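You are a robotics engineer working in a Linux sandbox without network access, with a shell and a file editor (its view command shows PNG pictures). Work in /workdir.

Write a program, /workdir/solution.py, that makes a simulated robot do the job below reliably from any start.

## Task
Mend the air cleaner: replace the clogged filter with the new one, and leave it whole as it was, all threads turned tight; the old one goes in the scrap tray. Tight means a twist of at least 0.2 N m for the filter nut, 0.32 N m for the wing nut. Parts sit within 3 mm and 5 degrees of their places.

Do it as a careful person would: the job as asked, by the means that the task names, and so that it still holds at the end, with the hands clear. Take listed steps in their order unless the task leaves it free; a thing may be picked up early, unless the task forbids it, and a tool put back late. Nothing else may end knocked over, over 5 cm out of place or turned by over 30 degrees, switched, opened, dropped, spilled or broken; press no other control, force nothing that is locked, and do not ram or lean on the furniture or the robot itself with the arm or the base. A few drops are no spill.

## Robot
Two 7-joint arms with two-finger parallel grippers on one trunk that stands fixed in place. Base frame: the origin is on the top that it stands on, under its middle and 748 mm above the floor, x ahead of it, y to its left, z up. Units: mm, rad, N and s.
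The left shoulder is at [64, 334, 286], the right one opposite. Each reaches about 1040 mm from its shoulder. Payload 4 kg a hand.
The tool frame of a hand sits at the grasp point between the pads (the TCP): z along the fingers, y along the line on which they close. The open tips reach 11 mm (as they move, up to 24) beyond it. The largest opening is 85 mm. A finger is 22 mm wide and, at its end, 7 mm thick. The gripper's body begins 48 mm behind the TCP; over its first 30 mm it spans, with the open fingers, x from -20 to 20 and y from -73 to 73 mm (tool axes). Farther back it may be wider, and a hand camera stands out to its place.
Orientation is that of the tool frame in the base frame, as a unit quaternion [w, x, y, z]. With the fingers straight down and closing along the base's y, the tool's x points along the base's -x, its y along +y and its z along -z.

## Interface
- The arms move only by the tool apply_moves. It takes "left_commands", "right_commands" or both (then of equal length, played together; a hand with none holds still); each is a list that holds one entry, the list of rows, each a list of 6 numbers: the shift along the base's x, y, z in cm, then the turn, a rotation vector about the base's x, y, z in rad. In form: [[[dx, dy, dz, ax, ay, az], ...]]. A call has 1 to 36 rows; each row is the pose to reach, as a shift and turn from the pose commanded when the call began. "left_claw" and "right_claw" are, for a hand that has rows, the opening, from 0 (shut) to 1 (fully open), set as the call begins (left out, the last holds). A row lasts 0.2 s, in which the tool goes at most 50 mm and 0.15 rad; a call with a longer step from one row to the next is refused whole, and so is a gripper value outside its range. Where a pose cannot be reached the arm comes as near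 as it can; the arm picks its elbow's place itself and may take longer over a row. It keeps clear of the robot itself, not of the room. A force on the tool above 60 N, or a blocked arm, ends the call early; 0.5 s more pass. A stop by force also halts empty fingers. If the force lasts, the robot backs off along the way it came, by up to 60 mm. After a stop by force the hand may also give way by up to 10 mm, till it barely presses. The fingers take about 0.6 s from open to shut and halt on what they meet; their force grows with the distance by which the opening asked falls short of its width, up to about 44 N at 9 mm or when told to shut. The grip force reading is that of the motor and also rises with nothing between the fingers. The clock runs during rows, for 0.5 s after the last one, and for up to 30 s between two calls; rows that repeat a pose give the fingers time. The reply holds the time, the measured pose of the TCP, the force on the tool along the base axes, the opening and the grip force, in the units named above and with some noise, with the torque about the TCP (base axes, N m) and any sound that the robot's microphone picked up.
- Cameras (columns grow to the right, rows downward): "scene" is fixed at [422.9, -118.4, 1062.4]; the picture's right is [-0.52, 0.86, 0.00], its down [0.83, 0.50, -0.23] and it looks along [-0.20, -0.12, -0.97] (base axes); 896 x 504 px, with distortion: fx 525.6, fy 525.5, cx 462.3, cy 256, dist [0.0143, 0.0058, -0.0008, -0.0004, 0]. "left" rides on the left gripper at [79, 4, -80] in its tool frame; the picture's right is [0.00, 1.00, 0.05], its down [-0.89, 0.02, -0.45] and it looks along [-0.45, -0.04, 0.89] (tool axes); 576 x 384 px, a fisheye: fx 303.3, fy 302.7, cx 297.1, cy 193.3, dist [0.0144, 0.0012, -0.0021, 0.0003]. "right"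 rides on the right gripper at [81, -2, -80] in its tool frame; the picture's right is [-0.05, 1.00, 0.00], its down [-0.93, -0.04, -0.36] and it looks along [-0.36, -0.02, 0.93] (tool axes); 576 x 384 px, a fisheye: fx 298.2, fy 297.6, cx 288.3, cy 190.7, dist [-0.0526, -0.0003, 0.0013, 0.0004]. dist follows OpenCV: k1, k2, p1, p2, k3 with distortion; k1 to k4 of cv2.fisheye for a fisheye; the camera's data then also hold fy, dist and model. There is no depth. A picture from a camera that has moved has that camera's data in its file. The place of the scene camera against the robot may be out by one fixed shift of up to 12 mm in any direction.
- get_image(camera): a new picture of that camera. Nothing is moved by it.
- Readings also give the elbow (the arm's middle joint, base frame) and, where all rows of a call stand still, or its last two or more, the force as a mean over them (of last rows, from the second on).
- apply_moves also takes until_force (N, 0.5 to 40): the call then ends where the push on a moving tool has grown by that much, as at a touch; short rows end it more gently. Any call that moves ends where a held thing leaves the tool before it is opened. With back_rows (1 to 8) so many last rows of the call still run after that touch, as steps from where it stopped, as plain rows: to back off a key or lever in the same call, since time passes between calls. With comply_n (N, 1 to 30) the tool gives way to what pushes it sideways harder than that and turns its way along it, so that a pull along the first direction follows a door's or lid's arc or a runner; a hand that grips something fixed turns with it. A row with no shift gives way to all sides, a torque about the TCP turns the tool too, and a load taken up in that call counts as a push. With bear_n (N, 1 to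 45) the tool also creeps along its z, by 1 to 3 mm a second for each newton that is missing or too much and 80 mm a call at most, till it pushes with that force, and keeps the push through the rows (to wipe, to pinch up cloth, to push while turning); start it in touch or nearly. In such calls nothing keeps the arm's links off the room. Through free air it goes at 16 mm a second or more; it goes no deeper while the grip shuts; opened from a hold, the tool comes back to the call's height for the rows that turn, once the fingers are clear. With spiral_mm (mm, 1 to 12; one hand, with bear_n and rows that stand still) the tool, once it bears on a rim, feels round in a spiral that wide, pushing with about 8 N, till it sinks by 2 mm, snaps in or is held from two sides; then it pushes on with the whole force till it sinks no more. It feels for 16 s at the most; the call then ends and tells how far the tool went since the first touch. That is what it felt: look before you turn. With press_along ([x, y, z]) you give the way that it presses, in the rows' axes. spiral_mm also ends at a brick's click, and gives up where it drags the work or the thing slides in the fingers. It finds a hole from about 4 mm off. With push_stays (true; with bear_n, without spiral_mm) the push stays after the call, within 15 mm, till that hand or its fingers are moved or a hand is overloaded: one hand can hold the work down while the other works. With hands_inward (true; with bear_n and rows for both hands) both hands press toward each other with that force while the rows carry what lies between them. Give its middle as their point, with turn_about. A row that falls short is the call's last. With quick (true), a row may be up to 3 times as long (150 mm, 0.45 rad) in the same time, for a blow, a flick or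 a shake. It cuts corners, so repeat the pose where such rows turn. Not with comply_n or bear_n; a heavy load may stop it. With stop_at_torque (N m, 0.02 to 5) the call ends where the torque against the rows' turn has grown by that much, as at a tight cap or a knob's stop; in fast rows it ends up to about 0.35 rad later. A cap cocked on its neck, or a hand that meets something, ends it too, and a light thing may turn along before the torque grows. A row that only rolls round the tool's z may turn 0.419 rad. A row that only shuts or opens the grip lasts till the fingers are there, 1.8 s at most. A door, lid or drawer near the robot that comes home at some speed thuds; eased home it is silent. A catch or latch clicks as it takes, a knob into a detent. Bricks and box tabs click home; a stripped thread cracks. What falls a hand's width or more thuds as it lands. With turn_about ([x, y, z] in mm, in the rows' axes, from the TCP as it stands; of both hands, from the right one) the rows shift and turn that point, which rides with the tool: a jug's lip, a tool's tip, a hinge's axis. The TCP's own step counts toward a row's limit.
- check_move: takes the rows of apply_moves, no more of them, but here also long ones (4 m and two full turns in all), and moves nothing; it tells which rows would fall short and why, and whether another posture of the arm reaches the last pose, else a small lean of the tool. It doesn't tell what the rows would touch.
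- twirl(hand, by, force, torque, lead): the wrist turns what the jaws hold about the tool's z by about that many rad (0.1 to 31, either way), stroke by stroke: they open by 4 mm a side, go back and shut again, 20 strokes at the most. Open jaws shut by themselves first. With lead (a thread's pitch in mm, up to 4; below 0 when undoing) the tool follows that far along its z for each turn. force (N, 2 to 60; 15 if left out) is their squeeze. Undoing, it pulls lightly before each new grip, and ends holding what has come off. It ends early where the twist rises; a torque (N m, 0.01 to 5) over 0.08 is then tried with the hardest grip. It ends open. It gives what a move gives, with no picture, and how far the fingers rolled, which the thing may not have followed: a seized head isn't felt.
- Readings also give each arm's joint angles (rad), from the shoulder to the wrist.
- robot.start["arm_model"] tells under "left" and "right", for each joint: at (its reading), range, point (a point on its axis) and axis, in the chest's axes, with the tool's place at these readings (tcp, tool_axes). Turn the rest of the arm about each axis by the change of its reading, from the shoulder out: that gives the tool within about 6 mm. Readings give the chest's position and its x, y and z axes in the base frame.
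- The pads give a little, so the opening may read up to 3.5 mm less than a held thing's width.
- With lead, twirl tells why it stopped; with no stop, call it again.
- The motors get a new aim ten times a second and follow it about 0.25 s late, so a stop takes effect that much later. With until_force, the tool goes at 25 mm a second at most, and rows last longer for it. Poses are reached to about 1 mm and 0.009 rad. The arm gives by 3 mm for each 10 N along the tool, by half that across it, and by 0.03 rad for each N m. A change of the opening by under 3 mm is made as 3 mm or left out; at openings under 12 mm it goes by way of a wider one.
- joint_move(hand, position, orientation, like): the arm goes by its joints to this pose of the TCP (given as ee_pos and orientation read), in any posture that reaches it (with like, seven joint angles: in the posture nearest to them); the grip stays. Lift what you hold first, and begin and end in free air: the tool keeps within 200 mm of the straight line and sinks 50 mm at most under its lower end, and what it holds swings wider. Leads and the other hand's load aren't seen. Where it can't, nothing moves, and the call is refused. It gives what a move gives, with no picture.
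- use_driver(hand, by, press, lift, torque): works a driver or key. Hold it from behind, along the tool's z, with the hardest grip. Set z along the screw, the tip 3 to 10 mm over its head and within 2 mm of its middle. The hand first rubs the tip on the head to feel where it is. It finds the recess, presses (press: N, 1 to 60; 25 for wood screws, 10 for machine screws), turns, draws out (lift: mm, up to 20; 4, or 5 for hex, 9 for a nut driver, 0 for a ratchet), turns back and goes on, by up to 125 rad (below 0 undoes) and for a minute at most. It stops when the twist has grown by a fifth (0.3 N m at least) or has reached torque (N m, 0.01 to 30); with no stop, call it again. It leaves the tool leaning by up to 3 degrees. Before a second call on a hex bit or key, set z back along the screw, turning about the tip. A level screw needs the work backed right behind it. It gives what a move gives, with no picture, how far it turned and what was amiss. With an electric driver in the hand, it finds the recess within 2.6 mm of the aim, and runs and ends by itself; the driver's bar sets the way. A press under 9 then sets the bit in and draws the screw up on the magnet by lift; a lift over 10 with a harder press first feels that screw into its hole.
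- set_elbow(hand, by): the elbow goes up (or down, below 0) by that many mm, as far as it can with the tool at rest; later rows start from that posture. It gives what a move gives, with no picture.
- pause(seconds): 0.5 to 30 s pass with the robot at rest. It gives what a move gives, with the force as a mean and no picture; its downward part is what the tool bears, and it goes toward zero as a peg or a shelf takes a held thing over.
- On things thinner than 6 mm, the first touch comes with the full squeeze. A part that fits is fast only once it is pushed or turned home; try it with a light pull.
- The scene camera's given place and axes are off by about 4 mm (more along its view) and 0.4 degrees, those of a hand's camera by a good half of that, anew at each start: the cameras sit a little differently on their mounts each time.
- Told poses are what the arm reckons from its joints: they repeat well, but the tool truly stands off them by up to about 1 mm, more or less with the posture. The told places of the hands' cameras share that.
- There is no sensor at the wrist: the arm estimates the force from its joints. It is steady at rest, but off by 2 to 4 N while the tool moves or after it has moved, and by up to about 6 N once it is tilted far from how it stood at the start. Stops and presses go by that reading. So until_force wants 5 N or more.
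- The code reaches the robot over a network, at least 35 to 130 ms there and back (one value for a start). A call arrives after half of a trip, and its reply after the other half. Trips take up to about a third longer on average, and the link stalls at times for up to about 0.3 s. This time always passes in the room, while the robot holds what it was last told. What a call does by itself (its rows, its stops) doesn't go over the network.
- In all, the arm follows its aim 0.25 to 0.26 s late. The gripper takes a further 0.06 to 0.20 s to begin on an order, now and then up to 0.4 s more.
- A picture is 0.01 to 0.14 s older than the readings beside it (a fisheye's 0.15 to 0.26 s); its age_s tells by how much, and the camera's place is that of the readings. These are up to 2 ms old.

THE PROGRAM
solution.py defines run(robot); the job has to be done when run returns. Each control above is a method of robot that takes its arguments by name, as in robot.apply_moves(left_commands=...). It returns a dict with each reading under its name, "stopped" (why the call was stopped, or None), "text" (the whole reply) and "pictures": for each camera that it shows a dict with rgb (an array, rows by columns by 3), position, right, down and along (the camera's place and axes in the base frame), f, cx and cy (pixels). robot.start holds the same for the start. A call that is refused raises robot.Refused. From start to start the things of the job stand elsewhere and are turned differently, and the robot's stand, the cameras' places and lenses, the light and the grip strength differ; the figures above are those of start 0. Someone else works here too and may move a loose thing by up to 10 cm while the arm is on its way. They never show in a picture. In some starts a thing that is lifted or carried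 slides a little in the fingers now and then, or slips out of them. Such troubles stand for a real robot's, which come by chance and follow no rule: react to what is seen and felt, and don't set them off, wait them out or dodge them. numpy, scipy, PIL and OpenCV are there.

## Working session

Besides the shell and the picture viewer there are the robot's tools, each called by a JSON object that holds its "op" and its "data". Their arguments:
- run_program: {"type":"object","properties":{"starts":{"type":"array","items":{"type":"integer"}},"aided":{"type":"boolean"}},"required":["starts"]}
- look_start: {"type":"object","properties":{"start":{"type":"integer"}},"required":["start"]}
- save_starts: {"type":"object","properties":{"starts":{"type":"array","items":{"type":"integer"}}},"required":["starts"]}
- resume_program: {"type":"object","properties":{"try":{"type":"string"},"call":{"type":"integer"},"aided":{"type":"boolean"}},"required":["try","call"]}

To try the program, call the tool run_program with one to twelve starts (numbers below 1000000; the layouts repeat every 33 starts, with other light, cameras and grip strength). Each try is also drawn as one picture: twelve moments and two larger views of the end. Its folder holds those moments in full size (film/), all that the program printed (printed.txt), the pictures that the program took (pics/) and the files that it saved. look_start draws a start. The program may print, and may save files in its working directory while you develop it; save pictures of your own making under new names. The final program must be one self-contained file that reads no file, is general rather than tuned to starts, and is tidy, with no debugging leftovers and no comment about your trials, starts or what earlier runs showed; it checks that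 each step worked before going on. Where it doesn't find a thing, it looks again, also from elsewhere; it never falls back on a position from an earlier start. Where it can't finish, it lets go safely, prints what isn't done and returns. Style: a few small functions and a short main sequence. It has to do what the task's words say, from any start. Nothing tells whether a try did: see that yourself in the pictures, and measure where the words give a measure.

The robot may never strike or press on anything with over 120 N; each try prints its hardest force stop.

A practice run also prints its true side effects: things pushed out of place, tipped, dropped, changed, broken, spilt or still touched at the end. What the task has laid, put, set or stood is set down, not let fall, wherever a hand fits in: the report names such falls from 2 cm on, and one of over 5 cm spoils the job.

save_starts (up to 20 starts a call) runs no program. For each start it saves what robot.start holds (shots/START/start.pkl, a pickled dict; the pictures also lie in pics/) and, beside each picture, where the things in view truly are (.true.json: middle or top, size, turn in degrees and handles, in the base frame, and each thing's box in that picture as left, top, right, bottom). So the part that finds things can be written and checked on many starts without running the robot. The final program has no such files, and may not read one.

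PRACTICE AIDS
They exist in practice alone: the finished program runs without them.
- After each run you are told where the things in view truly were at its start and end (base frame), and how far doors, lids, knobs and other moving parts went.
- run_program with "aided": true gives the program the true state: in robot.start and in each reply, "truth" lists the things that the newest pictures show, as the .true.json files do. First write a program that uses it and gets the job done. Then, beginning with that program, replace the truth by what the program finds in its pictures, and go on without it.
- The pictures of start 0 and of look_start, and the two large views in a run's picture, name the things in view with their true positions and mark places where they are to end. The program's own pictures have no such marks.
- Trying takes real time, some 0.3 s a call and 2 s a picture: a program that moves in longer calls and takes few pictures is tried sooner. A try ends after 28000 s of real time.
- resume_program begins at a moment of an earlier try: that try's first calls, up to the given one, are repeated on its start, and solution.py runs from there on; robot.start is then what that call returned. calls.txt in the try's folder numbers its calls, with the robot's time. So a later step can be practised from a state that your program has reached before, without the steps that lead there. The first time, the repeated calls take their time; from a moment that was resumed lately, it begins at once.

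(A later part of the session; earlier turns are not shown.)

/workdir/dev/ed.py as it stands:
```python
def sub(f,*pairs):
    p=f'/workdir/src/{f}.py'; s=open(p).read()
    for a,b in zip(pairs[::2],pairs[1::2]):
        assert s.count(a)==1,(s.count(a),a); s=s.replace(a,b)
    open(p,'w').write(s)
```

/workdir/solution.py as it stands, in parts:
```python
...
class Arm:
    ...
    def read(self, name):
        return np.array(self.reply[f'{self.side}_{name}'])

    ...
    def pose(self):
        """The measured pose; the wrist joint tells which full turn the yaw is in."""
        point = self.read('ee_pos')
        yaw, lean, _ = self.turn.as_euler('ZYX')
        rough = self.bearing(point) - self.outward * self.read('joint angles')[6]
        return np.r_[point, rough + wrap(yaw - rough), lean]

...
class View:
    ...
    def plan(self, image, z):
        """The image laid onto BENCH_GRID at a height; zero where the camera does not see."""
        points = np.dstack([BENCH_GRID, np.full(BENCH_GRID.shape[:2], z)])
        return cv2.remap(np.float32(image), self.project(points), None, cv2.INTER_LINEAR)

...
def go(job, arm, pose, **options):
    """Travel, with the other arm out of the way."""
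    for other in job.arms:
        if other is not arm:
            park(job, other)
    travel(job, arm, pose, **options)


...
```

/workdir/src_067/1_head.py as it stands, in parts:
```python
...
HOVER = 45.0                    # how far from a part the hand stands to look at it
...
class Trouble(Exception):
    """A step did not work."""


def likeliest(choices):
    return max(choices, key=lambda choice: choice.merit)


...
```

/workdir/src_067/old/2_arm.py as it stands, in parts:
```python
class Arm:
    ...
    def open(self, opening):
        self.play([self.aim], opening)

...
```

```bash
cd /workdir; cat src/4_job*
```

```text
class Job:
    """The arms, the parts, and what has been learned about the bench."""

    def __init__(self, robot):
        self.arms = [Arm(robot, 'left'), Arm(robot, 'right')]
        self.wing_nut = Part('wing nut', lathe(HUB) + block_pair(*WINGS), is_black, stands_out,
                             waist=17.6, seat=142, tight=0.32)
        self.cover = Part('filter cover', lathe(COVER), is_red, waist=45, seat=48, wall=7)
        self.nut = Part('filter nut', lathe(NUT), is_brass, stands_out, waist=26.2, seat=108, tight=0.2, faint=0.12)
        self.old = Part('clogged filter', lathe(FILTER), is_dull, waist=56, seat=48)
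        self.new = Part('new filter', lathe(FILTER), is_orange, waist=56, seat=48)
        self.tray = Part('scrap tray', lathe(TRAY), is_blue)
        self.parts = [self.wing_nut, self.cover, self.nut, self.old, self.new]
        for part in self.parts:
            part.on_stud = part is not self.new
        self.bench = 0.0                               # z of the bench
        self.scale = 1.0                               # size of this air cleaner against the nominal one
        self.stud = np.zeros(2)                        # x, y of the stud
        self.main = None                               # the arm that works at the stud
        self.stroke = None                             # yaws between which that hand rolls there
        self.bare = np.ones_like(BENCH_MIDDLE)         # cells of BENCH_GRID that are free of fixed things
        self.beyond = np.zeros(self.bare.shape)        # how deep each cell lies in what stands ahead of the cleaner
        self.relay = None                              # a place kept free for passing a part between the hands
        self.failures = 0                              # of the present step
        self.troubles = Trouble, robot.Refused
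        self.random = np.random.default_rng(0)

    def resize(self, scale):
        self.scale = scale
        for part in self.parts:
            part.resize(scale)

    @property
    def stud_tip(self):
        return self.bench + STUD_HEIGHT * self.scale

    @property
    def cruise(self):
        return self.stud_tip + 60

    def at_stud(self, z, yaw):
        return np.r_[self.stud, z, yaw, 0]

    def seated(self, part):
        """The height of the TCP when it holds the part on its seat."""
        return self.bench + part.seat + part.grip

    def doubt(self, count):
        """Noise for merits, so that a step that failed is tried another way."""
        return self.random.normal(0, 2 * self.failures, count)

    def standing(self, but):
        """What stands on the bench, as upright cylinders: x, y, radius, top."""
        loose = [part.cylinder() for part in self.parts + [self.tray]
                 if part is not but and not part.on_stud and not part.lost]
        columns = [(*arm.foot, 61, ROBOT_HEIGHT) for arm in self.arms]
        return np.array(loose + columns + TRUNK + [(*self.stud, self.cover.radius, self.stud_tip)])

    def obstacles(self, but):
        """Those cylinders and, as thin ones, all unknown things, taken to rise steeply from their edges."""
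        low = np.minimum(STEEP * ndimage.distance_transform_edt(~self.bare) * CELL, STUD_HEIGHT)
        tall = np.minimum(STEEP * ndimage.maximum_filter1d(self.beyond, 21), TALLEST)
        unknown = np.dstack([BENCH_GRID, 0 * low, self.bench + np.maximum(low, tall)])[::2, ::2]
        return np.r_[unknown[~self.bare[::2, ::2]], self.standing(but)]


# ---------------------------------------------------------------- planning

def gaps(pose, discs, obstacles):
    """For each disc that rides on the hand and each obstacle near: the gap beside it, the disc's z, its top."""
    points = pose[:3] + attitude(*pose[3:]).apply(discs[:, :3])
    near = obstacles[norm(obstacles[:, :2] - pose[:2], axis=1) < 160 + 250 * abs(pose[4]) + obstacles[:, 2]]
    beside = cdist(points[:, :2], near[:, :2]) - discs[:, 3:] - near[:, 2]
    return beside, points[:, 2:] - discs[:, 3:] * abs(np.sin(pose[4])), near[:, 3]


def safe_height(job, arm, pose, obstacles):
    """The least z at which the hand and its load are well clear of everything round a pose."""
    sag = 20 if job.failures and arm.load is job.cover else 0  # after a fall it may be held askew
    discs = np.r_[HAND, np.pad(arm.cargo[::5], ((0, 0), (0, 1)))] if arm.load else HAND
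    beside, heights, tops = gaps(pose, discs, obstacles)
    below = np.where((beside < 25) & (tops < ROBOT_HEIGHT), tops + sag, job.bench).max(1, initial=job.bench + 15)
    return pose[2] + (below + 12 - heights[:, 0]).max()


def merit(job, arm, pose, obstacles):
    """How well the hand fits into a pose: above zero if it is clear and not cramped, -inf if out of reach."""
    twist = abs(pose[3] - arm.bearing(pose))
    if twist > 2.3 or not (arm.reaches(pose) and arm.reaches(at_height(pose, job.cruise))):
        return -np.inf
    beside, heights, tops = gaps(pose, HAND, obstacles)
    gap = np.maximum(beside, heights - tops).min(initial=20)
    cramp = max(CRAMPED - norm(drawn_back(pose, TOOL_LENGTH)[:2] - arm.foot), 0)
    ease = gap - 3 * twist - 10 * abs(pose[4]) - cramp / 5
    return 22 + ease - 100 * (gap < 2) - 45 * (cramp > 0)


def holds(job, part, at, ways, obstacles):
    """The holds within reach on a part that rests in a pose, for some ways (arm, lean, end lean)."""
    oblong = part.winged or at[4] == LYING
    for arm, lean, end_lean in ways:
        quarters = np.array([0, 1, 2, 3] if lean == end_lean else [0] if at[4] == LYING else [0, 2])
        for yaw in arm.bearing(at) + (wrap(at[3] + quarters * np.pi / 2 - arm.bearing(at)) if oblong else TWISTS):
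            pose = part.grip_pose(at, yaw, lean)
            makeshift = oblong and crosswise(at, yaw) == bool(at[4])
            hold = Hold(merit(job, arm, pose, obstacles) - 25 * makeshift, arm, pose, end_lean)
            if np.isfinite(hold.merit) and part.width(at, yaw) < 75:
                yield hold


def ways_forward(job, at, wish):
    """The ways to hold a part that bring it nearer to being upright in the wished (arm, lean)."""
    return [(arm, *TURN_OVER) for arm in job.arms] if at[4] else [(*wish, wish[1])]


def best_hold(job, part, at, wish):
    """A hold that is a way forward if one fits in, else the best by which the part can be moved."""
    forward = ways_forward(job, at, wish)
    ways = forward + [(arm, lean, lean) for arm in job.arms for lean in LEANS]
    found = list(holds(job, part, at, ways, job.obstacles(part)))
    if not found:
        raise Trouble(f'no hand can get to the {part.name} or to its place')
    merits = [hold.merit + 40 * ((hold.arm, hold.pose[4], hold.end_lean) in forward) for hold in found]
    return found[np.argmax(merits + job.doubt(len(found)))]


def free_places(job, part, spare_relay):
    """Clear places on the bench, the roomiest and handiest first."""
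    room = ndimage.distance_transform_edt(job.bare) * CELL
    for x, y, radius, top in job.standing(part):
        room = np.minimum(room, distances([x, y]) - radius - 10 - top / 15)
    merits = np.minimum(room - part.radius, 50) - norm((BENCH_GRID - [230, job.stud[1]]) * [0.2, 0.06], axis=-1)
    usable = (room > part.radius + 10) & (BENCH_GRID[..., 0] > 0) & (BENCH_GRID % 15 == 0).all(-1)
    if spare_relay and job.failures < 3:
        merits -= np.maximum(part.radius + 100 - distances(job.relay), 0)
        usable &= ~within(job.relay, part.radius + 60)
    return BENCH_GRID[usable][np.argsort(job.doubt(usable.sum()) - merits[usable])]


def placement(job, arm, xy, floor, obstacles):
    """The best way to set the arm's load down at xy: merit, the hand's pose, and the pose the part then has."""
    part, lean = arm.load, arm.hold.end_lean
    points = attitude(0, lean).apply(arm.cargo)
    low, high = points.min(0), points.max(0)
    z = floor + max(-low[2], tip_depth(arm.read('grip_width'), lean))
    poses = [np.array([*xy - (low + high)[:2] / 2 @ heading([yaw, yaw + np.pi / 2]), z, yaw, lean])
             for yaw in arm.bearing(xy) + TWISTS]
    merits = [merit(job, arm, pose, obstacles) for pose in poses]
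    pose = poses[np.argmax(merits)]
    if lean == arm.hold.pose[4]:
        yaw, tilt = part.pose[3] + pose[3] - arm.hold.pose[3], part.pose[4]
    else:
        yaw, tilt = pose[3], part.pose[4] - LYING
    return max(merits), pose, np.r_[xy, floor + (high[2] - low[2]) / 2, yaw, tilt, 0]


# ---------------------------------------------------------------- moving about

def lifted(job, arm, route, obstacles):
    """Two paths along a route that clear everything: one high up, one no higher than need be."""
    heights = ndimage.maximum_filter1d([safe_height(job, arm, pose, obstacles) for pose in route], 3)
    end = at_height(route[-1], max(route[-1, 2], heights[-1]))
    low = ndimage.grey_closing(heights, 5)
    high = np.maximum(low, np.maximum(route[:, 2], job.cruise))
    return [np.array([arm.aim, *map(at_height, route, levels), end]) for levels in (high, low)]


def travel(job, arm, pose, hover=0, **options):
    """Move to a place over a pose, by a way that the arm can follow on into that pose. A load is kept low."""
    arm.parked = False
    if job.failures or not arm.load:
        arm.unwind()
    obstacles = job.obstacles(arm.load)
    high, low = zip(*[lifted(job, arm, route, obstacles) for route in arm.routes(at_height(pose, pose[2] + hover))])
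    for paths in (low, high) if arm.load else (high, low):
        for k in np.argsort([path[:, 2].mean() + 2 * k for k, path in enumerate(paths)]):
            if arm.count_reachable([*paths[k], pose]) > len(paths[k]):
                return arm.play(spaced(paths[k], 20 if paths is low or pose[2] < job.cruise else 35), **options)
    arm.barred.append(pose)
    raise Trouble(f'the {arm.side} arm has no way to where it has to go')


def park(job, arm):
    if not arm.parked:
        travel(job, arm, np.array([200, 700 * arm.outward, 400, 1.2 * arm.outward, 0]))
        arm.parked = True


def go(job, arm, pose, **options):
    """Travel, with the other arm out of the way."""
    for other in job.arms:
        if other is not arm:
            park(job, other)
    travel(job, arm, pose, **options)


# ---------------------------------------------------------------- finding things

def fit_on_seat(job, views, part, region):
    part.pose[2] = job.bench + part.seat
    return fit(views, part, region - 1.0, np.full(region.shape, part.pose[2]), part.rests()[:1])


def fit_on_stud(job, views, part, odds, floor):
    """The best sighting of the part caught on the stud, at any height and maybe askew; it is given as upright."""
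    heights = part.height / 2 + np.arange(3, job.stud_tip - job.bench - part.seat, 5)
    rest = list(product(heights, np.arange(12) * np.pi / 6, (0, 0.2, 0.45), [0]))
    sighting = fit(views, part, np.where(within(job.stud, 0.65 * part.flank), odds, -1), floor, [rest])
    x, y, z, yaw, tilt, _ = sighting.pose
    return sighting._replace(pose=np.r_[[x, y] + 0.4 * part.height * tilt * heading(yaw), z, yaw, 0, 0])


def size_by(job, views, part, scales, region):
    """Place and size the air cleaner so that a part on its seat shows best. True if enough of it showed."""
    sightings = {}
    for scale in scales:
        job.resize(scale)
        sightings[scale] = fit_on_seat(job, views, part, region)
    job.resize(max(scales, key=lambda scale: sightings[scale].merit))
    job.stud = sightings[job.scale].pose[:2]
    return sightings[job.scale].score > 0.33


def sight(job, views, part, region):
    """The best sighting of a loose part in a region: at rest, less likely among fixed things, or caught on the stud."""
    for other in job.parts:
        if other is not part and other.height > part.height / 2 and not other.on_stud and not other.lost:
            region = region & ~within(other.pose, other.radius)
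    seat = within(job.stud, job.old.radius)
    odds = np.where(region & (job.beyond < 25), part.odds() - 0.35 * ~(job.bare | seat), -1)
    floor = job.bench + np.where(seat, part.seat, TRAY_FLOOR * within(job.tray.pose, 55))
    return likeliest([fit(views, part, odds, floor, part.rests()), fit_on_stud(job, views, part, odds, floor)])


def believe(job, part, sighting, least=CLEARLY):
    """Take the part to be where it was sighted, if enough of it showed. True if so."""
    part.lost = sighting.score < least
    if not part.lost:
        part.pose = sighting.pose
        part.on_stud = norm(part.pose[:2] - job.stud) < max(part.flank, 0.55 * part.height)
    return not part.lost


def look_closely(job, arm, part):
    """True if the part shows near its place. One that was long sought may rest oddly, so less of it has to."""
    sighting = sight(job, [arm.look()], part, within(part.pose, 30 + part.radius))
    return believe(job, part, sighting, CLEARLY if len(part.missed) < 3 else BARELY)


def overlook(job, xy):
    """A picture of a place from well above it, by the hand that is better placed."""
    xy = np.array([np.clip(xy[0], 200, 340), xy[1]])
    arm = min(job.arms, key=lambda arm: abs(norm(xy - arm.foot) - 430) + 120 * arm.parked)
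    xy = arm.foot + np.clip(norm(xy - arm.foot), 320, 600) * heading(arm.bearing(xy))
    go(job, arm, np.r_[xy, job.cruise + 40, 0, 0])
    return arm.look()


def look_round(job, place):
    """Pairs of pictures and the regions they show, first round a place, then all over the bench."""
    first = np.add(place[:2], [40, 0])
    for xy in [first, *sorted(LOOKOUTS, key=lambda xy: norm(xy - first))]:
        yield [overlook(job, xy + [0, side]) for side in (-45, 45)], within(xy, 320)


def search(job, part):
    """Look for a loose part, each time telling it another way. False if even the best sighting is doubtful."""
    if len(part.missed) == TRIES:
        raise Trouble(f'the search for the {part.name} is given up')
    if part.missed:
        part.colours.reverse()
    part.missed.append(tuple(part.pose[:2]))
    sightings = []
    for views, region in look_round(job, part.missed[0]):
        sightings.append(sight(job, views, part, region))
        if sightings[-1].merit > 0.62 and believe(job, part, sightings[-1], CLEARLY - 0.02):
            return True
    if not believe(job, part, likeliest(sightings), BARELY):
        raise Trouble(f'the {part.name} was not found')
    return False


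def search_tray(job):
    if not any(find_tray(views, job.tray, job.bench) for views, _ in look_round(job, job.tray.pose)):
        raise Trouble('the scrap tray was not found')


def recognise(job, views):
    """Find the air cleaner, its rough size, the tray and the new filter. True if all were seen."""
    return (size_by(job, views, job.cover, (0.88, 0.94, 1.0, 1.07), BENCH_GRID[..., 0] > 0)
            and find_tray(views, job.tray, job.bench)
            and believe(job, job.new, sight(job, views, job.new, ~within(job.stud, 60))))


def map_bench(job, views):
    job.bare = np.sum([view.bare_bench() for view in views], 0) >= 2
    job.bare |= within(job.new.pose, 50) | within(job.tray.pose, 100)
    x = BENCH_GRID[..., 0]
    job.beyond = x - np.maximum.accumulate(np.where(job.bare | (x < job.stud[0] + 90), x, x.min()))


def survey(job):
    """Look over the bench with both hands, map it, and choose the arm that works at the stud."""
    views = []
    for arm in sorted(job.arms, key=lambda arm: -arm.aim[1] * arm.outward):
        travel(job, arm, np.array([300, 420 * arm.outward, 400, 0, 0]))
        views.append(arm.look())
    for arm in job.arms:
        go(job, arm, np.array([300, 130 * arm.outward, 400, 0, 0]))
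        views.append(arm.look())
    if not recognise(job, views) and not recognise(job, views + [overlook(job, xy) for xy in LOOKOUTS]):
        raise Trouble('the air cleaner, the tray or the new filter was not found')
    map_bench(job, views)
    poses = [job.at_stud(z, 0) for z in (job.seated(job.old), job.cruise)]
    job.main = max(job.arms, key=lambda arm: (all(map(arm.reaches, poses)), -abs(norm(job.stud - arm.foot) - 470)))


def feel_bench(job):
    """Choose a place that both hands can get to, and feel the bench's height there."""
    obstacles = job.obstacles(None)
    for least, xy in product(COMFORTS, free_places(job, job.old, spare_relay=False)):
        at = np.r_[xy, job.bench + job.old.height / 2, 0, 0, 0]
        fitting = {arm: [hold for hold in holds(job, job.old, at, [(arm, 0, 0)], obstacles) if hold.merit > least]
                   for arm in job.arms}
        if all(fitting.values()):
            pose = max(fitting[job.main], key=lambda hold: hold.merit).pose
            go(job, job.main, at_height(pose, job.cruise), opening=0)
            job.relay, job.bench = xy, job.main.feel_top(0, 25)
            return
    raise Trouble('there is no free place on the bench')


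def roll_limit(job, step):
    """How far the hand over the stud can roll one way, with room to spare between its camera and the robot."""
    yaws = step * np.arange(34)
    places = job.stud + (7 + job.failures) * heading(yaws)
    counts = [job.main.count_reachable([np.r_[xy, z, yaw, 0] for xy, yaw in zip(places, yaws)])
              for z in (job.seated(job.nut), job.seated(job.wing_nut), job.cruise)]
    return step * (min(counts) - 1.5)


def find_stroke(job):
    """Find the half turn over the stud, or as much of it as there is room for, that strains the arm least."""
    low, high = roll_limit(job, -0.1), roll_limit(job, 0.1)
    length = min(np.pi, high - low)
    if length < 1.6:
        raise Trouble('the hand has no room to turn the nuts')
    slack = min(0.2, (high - low - length) / 2)
    first = np.clip(job.main.bearing(job.stud) - length / 2, low + slack, high - length - slack)
    job.stroke = first, first + length
    return job.stroke


def look_at_stud(job, yaw):
    job.main.line(job.at_stud(job.cruise, yaw))
    return job.main.look()


def in_stroke(job, yaw):
    """That yaw or the opposite one, whichever the hand over the stud can roll to."""
    middle = np.mean(job.stroke)
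    return np.clip(middle + wrap(yaw - middle, np.pi), *job.stroke)


def find_wing_nut(job, views):
    """The wing nut's place on the stud, and the yaw at which the fingers fit beside its wings."""
    _, shown, poses = zip(*[fit_on_seat(job, [view], job.wing_nut, within(job.stud, 12)) for view in views])
    if min(shown) < BARELY:
        raise Trouble('the wing nut was not seen on the stud')
    return np.mean(poses, 0)[:2], in_stroke(job, poses[-1][3] + np.pi / 2)


def measure_cleaner(job):
    """Find the stud's place by looking from both sides, and the cleaner's size by touch."""
    arm = job.main
    go(job, arm, job.at_stud(job.cruise, 0), opening=85)
    views = [look_at_stud(job, yaw) for yaw in find_stroke(job)]
    size_by(job, views, job.wing_nut, np.arange(0.86, 1.15, 0.02), within(job.stud, 25))
    job.stud, beside_wings = find_wing_nut(job, views)
    arm.line(job.at_stud(job.cruise, beside_wings), wait=3, opening=28)
    growth = (arm.feel_top(job.bench + job.wing_nut.seat, 35) - job.bench) / job.wing_nut.seat
    if abs(growth - 1) > 0.1:
        raise Trouble('the cover was not felt where it was seen')
    job.resize(job.scale * growth)
    job.stud, _ = find_wing_nut(job, views)


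# ---------------------------------------------------------------- taking and setting down

def unscrew(job, part):
    """Turn the held nut off stroke by stroke."""
    arm, (first, last), z = job.main, job.stroke, job.main.aim[2]
    for _ in range(STROKES):
        z = min(z + PITCH * (last - arm.aim[3]) / (2 * np.pi), job.seated(part) + THREAD)
        arm.line(job.at_stud(z, last), rate=0.3)
        if arm.load_is_free():
            return
        arm.regrasp(part, job.at_stud(z, first))
    raise Trouble(f'the {part.name} does not come off')


def reach_round(job, part):
    """Bring the open fingers round a part on the stud: at its seat, or across it where a search has found it."""
    arm, pose = job.main, job.at_stud(job.seated(part), 0)
    if part.missed and not part.tight:
        pose = part.grip_pose(part.pose, in_stroke(job, part.pose[3]), 0)
    go(job, arm, np.r_[pose[:2], max(job.cruise, pose[2] + 30), 0, 0])
    if part.tight:
        pose[3], _ = find_stroke(job)
    if part.winged:
        _, pose[3] = find_wing_nut(job, [look_at_stud(job, 0)])
    arm.align(pose, opening=opening_for(part.waist))
    arm.to_height(pose[2] + 30)
    if arm.touch(pose[2]) and arm.aim[2] > pose[2] + 3:
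        part.lose(pose)
        raise Trouble(f'the fingers do not get round the {part.name}')


def take_off(job, part):
    """Take the uppermost part off the stud. Returns the arm that holds it."""
    arm, part.pose[4] = job.main, 0
    reach_round(job, part)
    arm.grasp(part)
    if part.tight:
        unscrew(job, part)
    part.pose = np.r_[arm.aim[:2], arm.pose[2] - part.grip + part.height / 2, arm.aim[3] + np.pi / 2, 0, 0]
    arm.carry(Hold(0, arm, np.r_[arm.aim[:4], 0], 0))
    arm.to_height(job.stud_tip + part.grip + 12, step=10)
    return arm


def approach(job, part, wish):
    """Bring a hand over a loose part and look. Returns the hold on it, or None if it cannot be taken as planned."""
    tilt, plan = part.pose[4], best_hold(job, part, part.pose, wish)
    go(job, plan.arm, plan.pose, hover=HOVER, opening=85)
    if plan.arm.touch(plan.pose[2] + HOVER) or not look_closely(job, plan.arm, part):
        plan.arm.barred.append(plan.pose)
        return None
    found = holds(job, part, part.pose, [(plan.arm, plan.pose[4], plan.end_lean)], job.obstacles(part))
    return next((hold for hold in found if part.pose[4] == tilt and alike(hold.pose, plan.pose, 0.15)), None)


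def pick(job, part, wish):
    """Take a part from wherever it is. Returns the arm that holds it."""
    for _ in range(TRIES):
        if part.lost:
            search(job, part)
        if part.on_stud:
            return take_off(job, part)
        hold = approach(job, part, wish)
        if hold:
            arm = hold.arm
            arm.align(hold.pose, opening=min(part.width(part.pose, hold.pose[3]) + 18, 85))
            if arm.touch(hold.pose[2]):
                arm.to_height(arm.aim[2] + 3)
            if arm.aim[2] < hold.pose[2] + 10:
                arm.grasp(part)
                arm.carry(hold)
                return arm
            arm.barred.append(hold.pose)
    raise Trouble(f'the {part.name} could not be picked up')


def set_down(job, arm, pose, landing):
    """Lower the held part by touch, as it may have slid in the fingers; let go, and see that it is there."""
    part = arm.load
    go(job, arm, pose)
    if not arm.touch(pose[2] - 30) or arm.aim[2] > pose[2] + 20:
        job.bare &= ~within(pose, 30)
        raise Trouble(f'the {part.name} found no footing')
    part.pose = landing
    arm.release()
    if not look_closely(job, arm, part):
        search(job, part)


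def stow(job, arm, wish, spare_relay=True):
    """Set the held part down at a clear place from which it can get on toward the wished hand."""
    part, obstacles = arm.load, job.obstacles(arm.load)
    for least, xy in product(COMFORTS, free_places(job, part, spare_relay)):
        fitness, pose, landing = placement(job, arm, xy, job.bench, obstacles)
        later = holds(job, part, landing, ways_forward(job, landing, wish), obstacles)
        if fitness > least and any(hold.merit > least for hold in later):
            return set_down(job, arm, pose, landing)
    raise Trouble(f'there is no free place for the {part.name}')


def fetch(job, part, wish):
    """Get the part upright into the wished (arm, lean), setting it down in between if need be."""
    for _ in range(TRIES):
        arm = pick(job, part, wish)
        if not part.pose[4] and (arm, arm.hold.end_lean) == wish:
            return
        stow(job, arm, wish, spare_relay=False)
    raise Trouble(f'the {part.name} could not be got into the right hand')


def put_aside(job, part):
    """Take a part off the cleaner and stand it on the bench, unless it is clearly seen to stand there already."""
    wish, doubtful = (job.main, 0), part.lost and not search(job, part)
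    if doubtful or part.on_stud or part.pose[4] or norm(part.pose[:2] - job.stud) < job.cover.radius:
        stow(job, pick(job, part, wish), wish)


def scrap(job, part):
    """Stand a part in the tray, and see that it is in it."""
    search_tray(job)
    if part.lost:
        search(job, part)
    if norm(part.pose[:2] - job.tray.pose[:2]) < 40 and not part.on_stud:
        return
    floor = job.bench + TRAY_FLOOR
    hold = best_hold(job, part, np.r_[job.tray.pose[:2], floor + part.height / 2, 0, 0, 0], (job.main, 0))
    fetch(job, part, (hold.arm, hold.end_lean))
    set_down(job, hold.arm, *placement(job, hold.arm, job.tray.pose[:2], floor, job.obstacles(part))[1:])
    search_tray(job)
    if norm(part.pose[:2] - job.tray.pose[:2]) > 40:
        raise Trouble(f'the {part.name} is not in the tray')


# ---------------------------------------------------------------- assembling

def lower_onto_stud(job, part):
    """Lower the held part over the stud, feeling for the hole if it lands on something."""
    arm, seated = job.main, job.seated(part)
    go(job, arm, job.at_stud(seated, 0))
    arm.align(job.at_stud(seated, find_stroke(job)[1] if part.tight else 0))
    arm.touch(seated - 12)
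    if arm.pose[2] > (job.stud_tip + part.grip - 2.2 if part.tight else seated + 4):
        arm.play([arm.aim] * 2, bear_n=8, spiral_mm=6)
    if arm.pose[2] > seated + 20:
        raise Trouble(f'the {part.name} does not go over the stud')


def start_thread(job, part):
    """Give the held nut its first half turn round the stud, pressing lightly, and feel that it holds."""
    arm, (x, y) = job.main, job.main.aim[:2] - job.stud
    turns = np.linspace(0, job.stroke[0] - arm.aim[3], 14)[1:]
    places = job.stud + np.hypot(x, y) * heading(np.arctan2(y, x) + turns)
    arm.play([np.r_[xy, arm.aim[2], arm.aim[3] + turn, 0] for xy, turn in zip(places, turns)], bear_n=5)
    arm.to_height(arm.aim[2] + 2)
    if arm.load_is_free():
        part.on_stud = False
        raise Trouble(f'the {part.name} did not catch the thread')


def screw_down(job, part):
    """Run the nut down; where it drags, go on bit by bit until it keeps resisting, with more twist than is asked."""
    arm, (first, last) = job.main, job.stroke
    z, resistance, idle = job.seated(part) + 1.5, 0, []
    arm.align(job.at_stud(z, first), opening=opening_for(part.waist))
    for _ in range(STROKES):
        arm.regrasp(part, job.at_stud(z + PITCH / 2, last))
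        idle.append(arm.read('ft_torque')[2])
        drags = resistance or arm.line(job.at_stud(z, first), rate=0.25, stop_at_torque=0.3)
        while drags and arm.aim[3] > first + 0.05:
            arm.line(arm.aim - [0, 0, 0, 0.12, 0])
            twist = arm.read('ft_torque')[2] - np.median(idle)
            resistance = max(0, resistance + twist - 0.75 * part.tight)
            if resistance > 1.6 and twist > part.tight + 0.15:
                return
    raise Trouble(f'the {part.name} does not get tight')


def put_on(job, part):
    """Put a part on the stud, turn it tight if it is a nut, and feel that it is down on its seat."""
    arm, top = job.main, job.bench + part.seat + part.height
    put_aside(job, part)
    fetch(job, part, (arm, 0))
    lower_onto_stud(job, part)
    part.on_stud = True
    if part.tight:
        start_thread(job, part)
        screw_down(job, part)
    yaw = arm.aim[3]
    if part.winged and arm.read('grip_width') < 30:
        yaw = np.clip(yaw + np.copysign(np.pi / 2, np.mean(job.stroke) - yaw), *job.stroke)  # across the wings
    arm.release()
    arm.align(job.at_stud(top, yaw), opening=14)
    if abs(arm.feel_top(top, 15) - top) > 2.5:
        raise Trouble(f'the {part.name} is not down on its seat')


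# ---------------------------------------------------------------- the job

def free_hands(job):
    """Put down what is held: at a clear place or, as a last resort, right where it is."""
    for arm in job.arms:
        part = arm.load
        if part and part.on_stud:
            arm.release()
        elif part and job.failures not in (TRIES // 2, TRIES - 1):
            stow(job, arm, (arm, 0))
        elif part:
            arm.touch(job.bench)
            arm.release()
            part.lose(arm.aim)


def withdraw(job):
    for arm in job.arms:
        park(job, arm)


def attempt(job, step, *parts):
    """Do a step; after trouble, put down what is held and try again. True if it was done."""
    for job.failures in range(TRIES):
        try:
            free_hands(job)
            step(job, *parts)
            return True
        except job.troubles as trouble:
            print(f'{step.__name__}: {trouble}')
        for part in parts:
            if part.missed and job.failures % 4 == 3:  # its sighting leads nowhere
                part.lose(part.pose)
    return False


def run(robot):
    job = Job(robot)
    steps = [(survey,), (feel_bench,), (measure_cleaner,),
             (put_aside, job.wing_nut), (put_aside, job.cover), (put_aside, job.nut), (scrap, job.old),
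             (put_on, job.new), (put_on, job.nut), (put_on, job.cover), (put_on, job.wing_nut)]
    while steps and attempt(job, *steps[0]):
        steps.pop(0)
    attempt(job, withdraw)
    for step, *parts in steps:
        print('Not done:', step.__name__.replace('_', ' '), *(f'the {part.name}' for part in parts))
```

```bash
cd /workdir; cat runs/070_start7007/printed.txt; wc -l runs/070_start7007/calls.txt; grep -n -i "reach" runs/070_start7007/calls.txt | head -40; sed -n 1,8p runs/070_start7007/calls.txt | cut -c1-250
```

```text
put_on: the left arm stopped: out of reach
put_on: the left arm has no way to where it has to go
put_on: the left arm stopped: out of reach
put_on: the left arm has no way to where it has to go
put_on: the left arm has no way to where it has to go
put_on: the left arm has no way to where it has to go
put_on: the left arm has no way to where it has to go
put_on: the left arm has no way to where it has to go
put_on: the left arm has no way to where it has to go
put_on: the left arm has no way to where it has to go
put_on: the left arm has no way to where it has to go
806 runs/070_start7007/calls.txt
1 0.1 s check_move
2 5.3 s apply_moves
3 6.1 s apply_moves
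4 6.2 s get_image
5 6.5 s check_move
6 11.6 s apply_moves
7 12.4 s apply_moves
8 12.5 s get_image
```

View /workdir/runs/070_start7007/film.png

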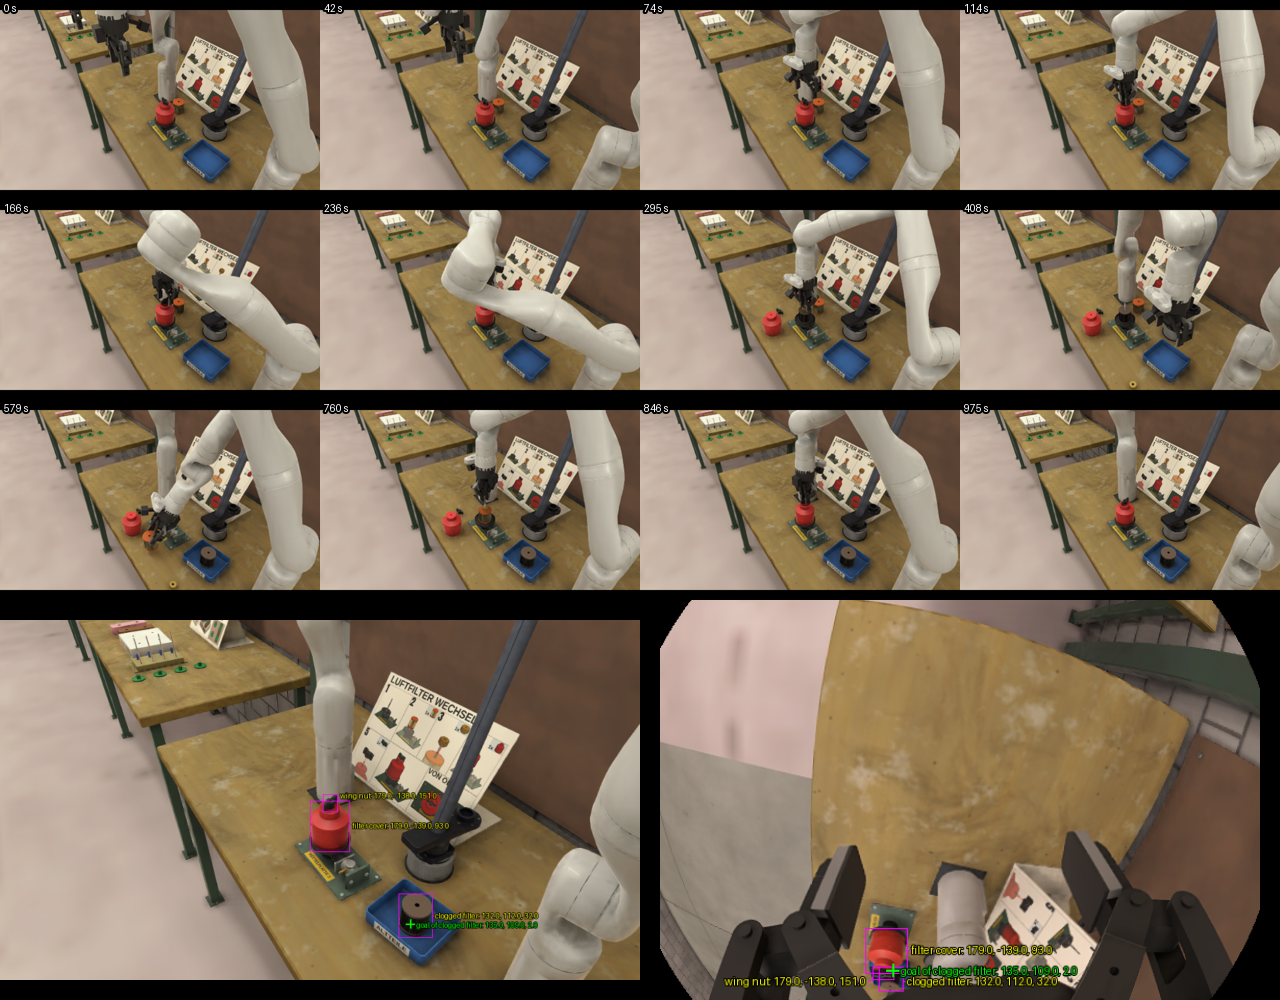

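```bash
cd /workdir; awk '{k=$4; if (k!=p){ if(p!="") printf "%s x%d (%s..%s, %ss)\n", p, n, a, b, t; n=0; a=$1; t=$2} p=k; n++; b=$1} END{printf "%s x%d\n",p,n}' runs/070_start7007/calls.txt | awk -F'[ ,()]+' '{print}' | awk '{split($4,a,"s"); if (a[1]+0>400 && a[1]+0<680) print}'; ls runs/070_start7007/pics | tr '\n' ' '; cat dev/t49.py
```

```text
apply_moves x2 (205..206, 405.4s)
get_image x1 (207..207, 406.2s)
check_move x1 (208..208, 406.6s)
apply_moves x2 (209..210, 407.8s)
get_image x1 (211..211, 408.6s)
check_move x1 (212..212, 409.1s)
apply_moves x1 (213..213, 416.8s)
check_move x1 (214..214, 417.1s)
apply_moves x7 (215..221, 423.6s)
check_move x1 (222..222, 433.9s)
apply_moves x5 (223..227, 438.1s)
get_image x1 (228..228, 444.2s)
check_move x1 (229..229, 445.5s)
apply_moves x1 (230..230, 452.1s)
check_move x1 (231..231, 452.3s)
apply_moves x4 (232..235, 460.8s)
get_image x1 (236..236, 465.2s)
apply_moves x4 (237..240, 467.0s)
check_move x1 (241..241, 472.8s)
apply_moves x5 (242..246, 475.8s)
get_image x1 (247..247, 483.0s)
check_move x1 (248..248, 484.1s)
apply_moves x2 (249..250, 487.2s)
get_image x1 (251..251, 488.1s)
check_move x1 (252..252, 488.5s)
apply_moves x2 (253..254, 489.6s)
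get_image x1 (255..255, 490.5s)
check_move x1 (256..256, 491.0s)
apply_moves x1 (257..257, 498.7s)
check_move x16 (258..273, 499.0s)
apply_moves x5 (274..278, 508.1s)
get_image x1 (279..279, 523.2s)
apply_moves x2 (280..281, 524.9s)
check_move x46 (282..327, 526.0s)
apply_moves x1 (328..328, 531.9s)
check_move x262 (329..590, 532.2s)
apply_moves x3 (591..593, 561.5s)
get_image x1 (594..594, 563.1s)
apply_moves x4 (595..598, 564.6s)
check_move x4 (599..602, 570.5s)
apply_moves x6 (603..608, 578.7s)
get_image x1 (609..609, 586.0s)
check_move x1 (610..610, 586.9s)
apply_moves x3 (611..613, 591.0s)
get_image x1 (614..614, 592.6s)
apply_moves x4 (615..618, 594.3s)
check_move x1 (619..619, 599.9s)
apply_moves x11 (620..630, 603.9s)
check_move x1 (631..631, 620.4s)
apply_moves x3 (632..634, 626.0s)
get_image x1 (635..635, 627.7s)
apply_moves x4 (636..639, 629.3s)
check_move x1 (640..640, 635.1s)
apply_moves x1 (641..641, 640.9s)
check_move x6 (642..647, 640.9s)
apply_moves x55 (648..702, 642.1s)
000_left.json 000_left.png 000_right.json 000_right.png 000_scene.json 000_scene.png 005_right.json 005_right.png 010_left.json 010_left.png 017_left.json 017_left.png 025_right.json 025_right.png 047_left.json 047_left.png 051_left.json 051_left.png 069_left.json 069_left.png 156_left.json 156_left.png 172_left.json 172_left.png 238_left.json 238_left.png 244_right.json 244_right.png 249_right.json 249_right.png 267_left.json 267_left.png 276_right.json 276_right.png 287_right.json 287_right.png 292_right.json 292_right.png 296_right.json 296_right.png 321_left.json 321_left.png 637_left.json 637_left.png 653_left.json 653_left.png 658_left.json 658_left.png 680_left.json 680_left.png 756_left.json 756_left.png 778_left.json 778_left.png from t26 import *
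import glob
n=max(int(f.split('_')[-1][:-4]) for f in glob.glob('/workdir/runs/061_start497/state_*.pkl'))
job=restore('061_start497',n); print(job.wing_nut.pose)
job.old.on_stud=False; job.old.lose(np.array([190,-200.])); job.old.missed=[(190,-200.)]
for ns in ((206,210),(214,218),(222,226),(238,242),(314,)):
    W=gv('061_start497',ns); s=sight(job,W,job.old,within([230,-200],320) if len(ns)>1 else within([284,-84],58)); print(ns,round(s.merit,2),round(s.score,2),s.pose.round(1))
```

```bash
cd /workdir; cat src/9_debug.py; cat dev/build.py; ls -d runs/*start539 runs/*start*  | wc -l; for d in runs/0[3-7]*; do n=$(grep -c "no way\|out of reach" $d/printed.txt 2>/dev/null); [ "$n" != "0" ] && s=${d##*start} && echo $d $((10#$s%33)) $n; done
```

```text
import sys, json, time, traceback, builtins, pickle
_run = run
def _f(v, n=1): return ' '.join(f'{x:.{n}f}' for x in np.ravel(v))
def _log(*a): builtins.print(*a, file=open('log.txt', 'a'))
def print(*a):
    _log('!!', *a); builtins.print(_S.n, ' '.join(map(str, a))[:130])
class _Spy:
    def __init__(s, robot):
        s.robot, s.start, s.Refused, s.n, s.last, s.T = robot, robot.start, robot.Refused, 0, robot.start, {}
    def where(s):
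        names = [f.name for f in traceback.extract_stack()[:-2]]
        names = [n for n in names[len(names) - names[::-1].index('run'):] if n not in ('play', '_drop_play', 'attempt', '<lambda>', '<listcomp>', '<genexpr>', 'line', 'to_height', 'go', 'fetch')]
        return '/'.join(names[-3:])
    def apply_moves(s, **kw):
        r = s.last = s.robot.apply_moves(**kw); s.n += 1
        h = 'left' if 'left_commands' in kw else 'right'; g = lambda k: r[f'{h}_{k}']
        e = Rotation.from_quat(np.roll(g('orientation'), -1)).as_euler('ZYX')
        extra = [l for l in r['text'].split('\n') if not l.startswith(('left_', 'right_', 'chest', 'clock')) and 'joints allow' not in l and 'stops so far' not in l]
        extra = [re.sub(r'stopped in row.*force on the tool changed.*', 'TOUCH', re.sub(r'stopped in row.*torque grew.*', 'TORQUE', l)) for l in extra]
        _log(f"{s.n} {r['clock']:.0f} {h[0]} {s.where()} p={_f(g('ee_pos'))} y={e[0]:.2f}" + (f" l={e[1]:.2f}" if abs(e[1]) > .02 else '') + f" F={_f(g('contact_force'), 0)} Tz={g('ft_torque')[2]:.2f} w={g('grip_width')}" + (f" q={_f(g('joint angles'))}" if s.where().endswith('travel') or extra[:1] not in ([], ['TOUCH'], ['TORQUE']) else ''), *extra)
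        return r
    def check_move(s, **kw):
        r = s.robot.check_move(**kw); s.n += 1
        if 'every row' not in r['text']: _log(s.n, 'check', s.where(), re.sub(r'(, \d+)+', '..', r['text'])[:150])
        return r
    def get_image(s, camera):
        r = s.robot.get_image(camera=camera); s.n += 1
        T = r.get('truth', []); s.T.update({t['name']: t for t in T})
        part = None; f = sys._getframe()
        while f and part is None: part = f.f_locals.get('part'); f = f.f_back
        name = getattr(part, 'name', None)
        json.dump(dict(n=s.n, cam=camera, where=s.where(), part=name, truth=T, **{k: s.last.get(f'{camera}_{k}') for k in ('ee_pos', 'orientation', 'grip_width')}), o := open('views.jsonl', 'a'), default=lambda a: np.array(a).tolist()); o.write('\n'); o.close()
        return r
    def __getattr__(s, k):
        def call(**kw):
            r = getattr(s.robot, k)(**kw); s.n += 1; _log(s.n, k, kw, r.get('clock'), r.get(f"{kw.get('hand')}_joint angles"), r.get(f"{kw.get('hand')}_ee_pos"), r.get('stopped')); return r
        return call
_fit, _attempt = fit, attempt
def fit(views, part, *a):
    t0 = time.process_time(); r = me, sc, po = _fit(views, part, *a); t = _S.T.get(part.name)
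    _log(_S.n, f'FIT {part.name} x{len(views)} {sc:.2f}/{me:.2f} at {_f(po[:3], 0)} yaw={np.degrees(po[3]):.0f} tilt={np.degrees(po[4]):.0f} {time.process_time() - t0:.0f}s', f"| err={_f(po[:3] - t['centre'])} yaw={t['yaw']} tilt={t['tilt']}" if t else '')
    return r
def attempt(job, step, *parts):
    state = dict(job={k: getattr(job, k) for k in ('bench', 'scale', 'stud', 'stroke', 'relay')}, bare=np.packbits(job.bare), main=job.main and job.arms.index(job.main), tones=[a.bench_tone for a in job.arms], arms=[(np.median(a.camera_errors, 0) if a.camera_errors else None, a.parked) for a in job.arms], parts=[(p.pose, p.on_stud, p.lost) for p in job.parts + [job.tray]])
    pickle.dump(state, open(f'state_{_S.n}.pkl', 'wb'))
    _log('==', _S.n, step.__name__, *[p.name for p in parts], f'bench={job.bench:.1f} scale={job.scale:.3f} stud={_f(job.stud)}', _f(job.stroke or 0, 2))
    return _attempt(job, step, *parts)
def _restore(robot, blob):
    import zlib, base64
    state = pickle.loads(zlib.decompress(base64.b64decode(blob))); job = Job(robot); job.__dict__.update(state['job']); job.resize(job.scale)
    job.bare = np.unpackbits(state['bare'])[:job.bare.size].reshape(job.bare.shape) > 0; job.main = job.arms[state['main']]
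    x = BENCH_GRID[..., 0]; job.beyond = x - np.maximum.accumulate(np.where(job.bare | (x < job.stud[0] + 90), x, x.min()))
    for a, a.bench_tone in zip(job.arms, state.get('tones', [])): pass
    for a, (e, a.parked) in zip(job.arms, state['arms']): a.camera_errors = [e] * 3
    for p, (p.pose, p.on_stud, p.lost) in zip(job.parts + [job.tray], state['parts']): pass
    return job
def run(robot):
    global _S
    _S = _Spy(robot)
    try: _run(_S); builtins.print('END cpu', round(time.process_time()))
    except Exception as e:
        _log(traceback.format_exc()); builtins.print('FAIL', repr(e)[:200])
import sys,zlib,base64
mode=sys.argv[1]
fs=['1_head','2_arm','3_vision','4_job']+(['9_debug'] if mode!='final' else [])
s='\n\n\n'.join(open(f'/workdir/src/{f}.py').read().strip('\n') for f in fs)+'\n'
if mode=='exp':  # build.py exp STATE.pkl < body
    blob=base64.b64encode(zlib.compress(open(sys.argv[2],'rb').read())).decode()
    s+=f'def _run(robot):\n    job = _restore(robot, "{blob}")\n'+''.join('    '+l for l in sys.stdin)
open('/workdir/solution.py','w').write(s); compile(s,'s','exec'); print(len(s.split('\n')),'lines')
332
runs/030_start198 0 12
runs/030_start200 2 12
runs/030_start225 27 1
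runs/032_start275 11 1
runs/039_start337 7 24
runs/041_start337 7
runs/043_start341 11 1
runs/045_start5424 12 1
runs/047_start410 14 3
runs/048_start410 14 2
runs/052_start415 19 1
runs/054_start429 0 2
runs/055_start446 17 6
runs/055_start455 26 11
runs/055_start461 32 11
runs/055_start470 8 9
runs/056_start470 8 1
runs/058_start446 17 1
runs/059_start461 32 12
runs/061_start480 18 1
runs/061_start483 21 3
runs/061_start489 27 2
runs/061_start497 2 1
runs/061_start498 3 12
runs/064_start539 11 2
runs/065_start533 5 2
runs/065_start544 16 2
runs/066_start551 23 1
runs/067_start564 3 1
runs/070_start7007 11 11
```

```bash
cd /workdir; for d in runs/0[3-7]*; do s=${d##*start}; [ $((10#$s%33)) = 11 ] && echo $d $(grep -c "no way\|out of reach" $d/printed.txt) $(ls $d | grep -c log.txt); done; awk '/^== .*put_on new/{f=1} /^== .*put_on filter nut/{f=0} f' runs/064_start539/log.txt | cut -c1-230 | awk '{k=$0; sub(/^[0-9]+ /,"",k); if (k!=p) print; p=k}' | head -90
```

```text
runs/032_start275 1 1
runs/043_start341 1 1
runs/046_start407 0 1
runs/055_start440 0 1
runs/064_start539 2 0
runs/070_start7007 11 0awk: fatal: cannot open file `runs/064_start539/log.txt' for reading: No such file or directory
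```

```bash
cd /workdir; for r in 043_start341 046_start407; do echo $r; awk '/^== .*put_on new/{f=1} /^== .*put_on filter nut/{f=0} f' runs/$r/log.txt | cut -c1-250 | awk '{k=$0; sub(/^[0-9]+ /,"",k); if (k!=p) print; p=k}' | head -34; done
```

```text
043_start341
== 257 put_on new filter bench=-2.1 scale=1.011 stud=178.9 -138.0 -2.89 0.25
259 515 r approach/park/travel p=199.9 -699.7 399.9 y=-1.19 F=1 1 -1 Tz=0.03 w=85.3 q=1.0 -0.4 1.8 1.4 0.4 1.7 -0.3
260 check approach/travel/count_reachable left hand would fall short: row 34.. (row 34: the arm would meet the other arm; short by 76.0 mm and 0.0 rad; no clear posture reaches the last pose f
262 check approach/travel/count_reachable left hand would fall short: row 31.. (row 31: the arm would meet the other arm; short by 0.0 mm and 0.977 rad; no clear posture reaches the last pose 
263 check approach/travel/count_reachable left hand would fall short: row 29.. (row 29: the arm would meet the other arm; short by 26.0 mm and 0.087 rad; no clear posture reaches the last pose
264 check approach/travel/count_reachable left hand would fall short: row 29.. (row 29: the arm would meet the other arm; short by 6.0 mm and 0.0 rad; no clear posture reaches the last pose fr
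265 check approach/travel/count_reachable left hand would fall short: row 34.. (row 34: the arm would meet the other arm; short by 76.0 mm and 0.0 rad; no clear posture reaches the last pose f
267 check approach/travel/count_reachable left hand would fall short: row 31.. (row 31: the arm would meet the other arm; short by 0.0 mm and 0.977 rad; no clear posture reaches the last pose 
268 check approach/travel/count_reachable left hand would fall short: row 29.. (row 29: the arm would meet the other arm; short by 28.0 mm and 0.087 rad; no clear posture reaches the last pose
269 check approach/travel/count_reachable left hand would fall short: row 29.. (row 29: the arm would meet the other arm; short by 7.0 mm and 0.0 rad; no clear posture reaches the last pose fr
270 check approach/travel/count_reachable left hand would fall short: row 34.. (row 34: the arm would meet the other arm; short by 76.0 mm and 0.0 rad; no clear posture reaches the last pose f
272 check approach/travel/count_reachable left hand would fall short: row 31.. (row 31: the arm would meet the other arm; short by 0.0 mm and 0.977 rad; no clear posture reaches the last pose 
273 check approach/travel/count_reachable left hand would fall short: row 29.. (row 29: the arm would meet the other arm; short by 25.0 mm and 0.07 rad; no clear posture reaches the last pose 
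274 check approach/travel/count_reachable left hand would fall short: row 29.. (row 29: the arm would meet the other arm; short by 7.0 mm and 0.0 rad; no clear posture reaches the last pose fr
275 check approach/travel/count_reachable left hand would fall short: row 29.. (row 29: the arm would meet the other arm; short by 10.0 mm and 0.0 rad; no clear posture reaches the last pose f
276 check approach/travel/count_reachable left hand would fall short: row 29.. (row 29: the arm would meet the other arm; short by 7.0 mm and 0.0 rad; no clear posture reaches the last pose fr
277 check approach/travel/count_reachable left hand would fall short: row 29.. (row 29: the arm would meet the other arm; short by 18.0 mm and 0.0 rad; no clear posture reaches the last pose f
278 check approach/travel/count_reachable left hand would fall short: row 29.. (row 29: the arm would meet the other arm; short by 22.0 mm and 0.035 rad; no clear posture reaches the last pose
279 check approach/travel/count_reachable left hand would fall short: row 31.. (row 31: the arm would meet the robot's body; short by 0.0 mm and 0.908 rad; no clear posture reaches the last po
280 check approach/travel/count_reachable left hand would fall short: row 24.. (row 24: the arm would meet the robot's body; short by 10.0 mm and 0.017 rad; no clear posture reaches the last p
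281 check approach/travel/count_reachable left hand would fall short: row 29.. (row 29: the arm would meet the other arm; short by 29.0 mm and 0.087 rad; no clear posture reaches the last pose
282 check approach/travel/count_reachable left hand would fall short: row 30.. (row 30: the arm would meet the robot's body; short by 1.0 mm and 0.576 rad; no clear posture reaches the last po
283 check approach/travel/count_reachable left hand would fall short: row 24.. (row 24: the arm would meet the robot's body; short by 5.0 mm and 0.0 rad; no clear posture reaches the last pose
284 check approach/travel/count_reachable left hand would fall short: row 29.. (row 29: the arm would meet the other arm; short by 31.0 mm and 0.087 rad; no clear posture reaches the last pose
285 check approach/travel/count_reachable left hand would fall short: row 29.. (row 29: the arm would meet the other arm; short by 24.0 mm and 0.035 rad; no clear posture reaches the last pose
286 check approach/travel/count_reachable left hand would fall short: row 30.. (row 30: the arm would meet the robot's body; short by 1.0 mm and 0.576 rad; no clear posture reaches the last po
287 check approach/travel/count_reachable left hand would fall short: row 31.. (row 31: the arm would meet the robot's body; short by 0.0 mm and 0.908 rad; no clear posture reaches the last po
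288 check approach/travel/count_reachable left hand would fall short: row 29.. (row 29: the arm would meet the other arm; short by 28.0 mm and 0.087 rad; no clear posture reaches the last pose
289 check approach/travel/count_reachable left hand would fall short: row 30.. (row 30: the arm would meet the robot's body; short by 1.0 mm and 0.559 rad; no clear posture reaches the last po
!! put_on: the left arm has no way to where it has to go
291 526 l pick/approach/travel p=268.6 107.1 211.1 y=0.05 F=-1 -0 1 Tz=0.02 w=85.3 q=-0.1 0.3 -1.1 2.1 0.3 1.0 -1.2
292 532 l pick/approach/travel p=66.4 -204.2 109.6 y=-0.55 F=0 -0 -1 Tz=0.10 w=85.3 q=1.1 0.9 -0.9 1.4 0.7 1.1 -1.6
293 534 l pick/approach/touch p=65.7 -203.8 108.8 y=-0.55 F=0 -1 -1 Tz=0.07 w=85.3
294 534 l approach/look_closely/look p=65.7 -203.7 108.8 y=-0.55 F=0 -1 -1 Tz=0.07 w=85.3
046_start407
```

```bash
cd /workdir; grep -c NoWay src/*.py; cd dev; python - <<'E'
from ed import sub
if 'NoWay' not in open('../src/1_head.py').read():
    sub('1_head', '''    """A step did not work."""
''', '''    """A step did not work."""


class NoWay(Trouble):
    """An arm cannot get to a pose."""
''')
    sub('4_job', "    raise Trouble(f'the {arm.side} arm has no way", "    raise NoWay(f'the {arm.side} arm has no way")
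    sub('4_job', '''    go(job, plan.arm, plan.pose, hover=HOVER, opening=85)
''', '''    try:
        go(job, plan.arm, plan.pose, hover=HOVER, opening=85)
    except NoWay:
        return None
''')
E
cd ..; python dev/build.py final; python dev/lint.py; diff solution.py final_067.py; cp solution.py final_071.py; python dev/build.py debug
```

```text
src/1_head.py:0
src/2_arm.py:0
src/3_vision.py:0
src/4_job.py:0
src/9_debug.py:0
1226 lines
unused {'run'}
longest 120
75,78d74
< class NoWay(Trouble):
<     """An arm cannot get to a pose."""
< 
< 
773c769
<     raise NoWay(f'the {arm.side} arm has no way to where it has to go')
---
>     raise Trouble(f'the {arm.side} arm has no way to where it has to go')
1028,1031c1024
<     try:
<         go(job, plan.arm, plan.pose, hover=HOVER, opening=85)
<     except NoWay:
<         return None
---
>     go(job, plan.arm, plan.pose, hover=HOVER, opening=85)
1290 lines
```

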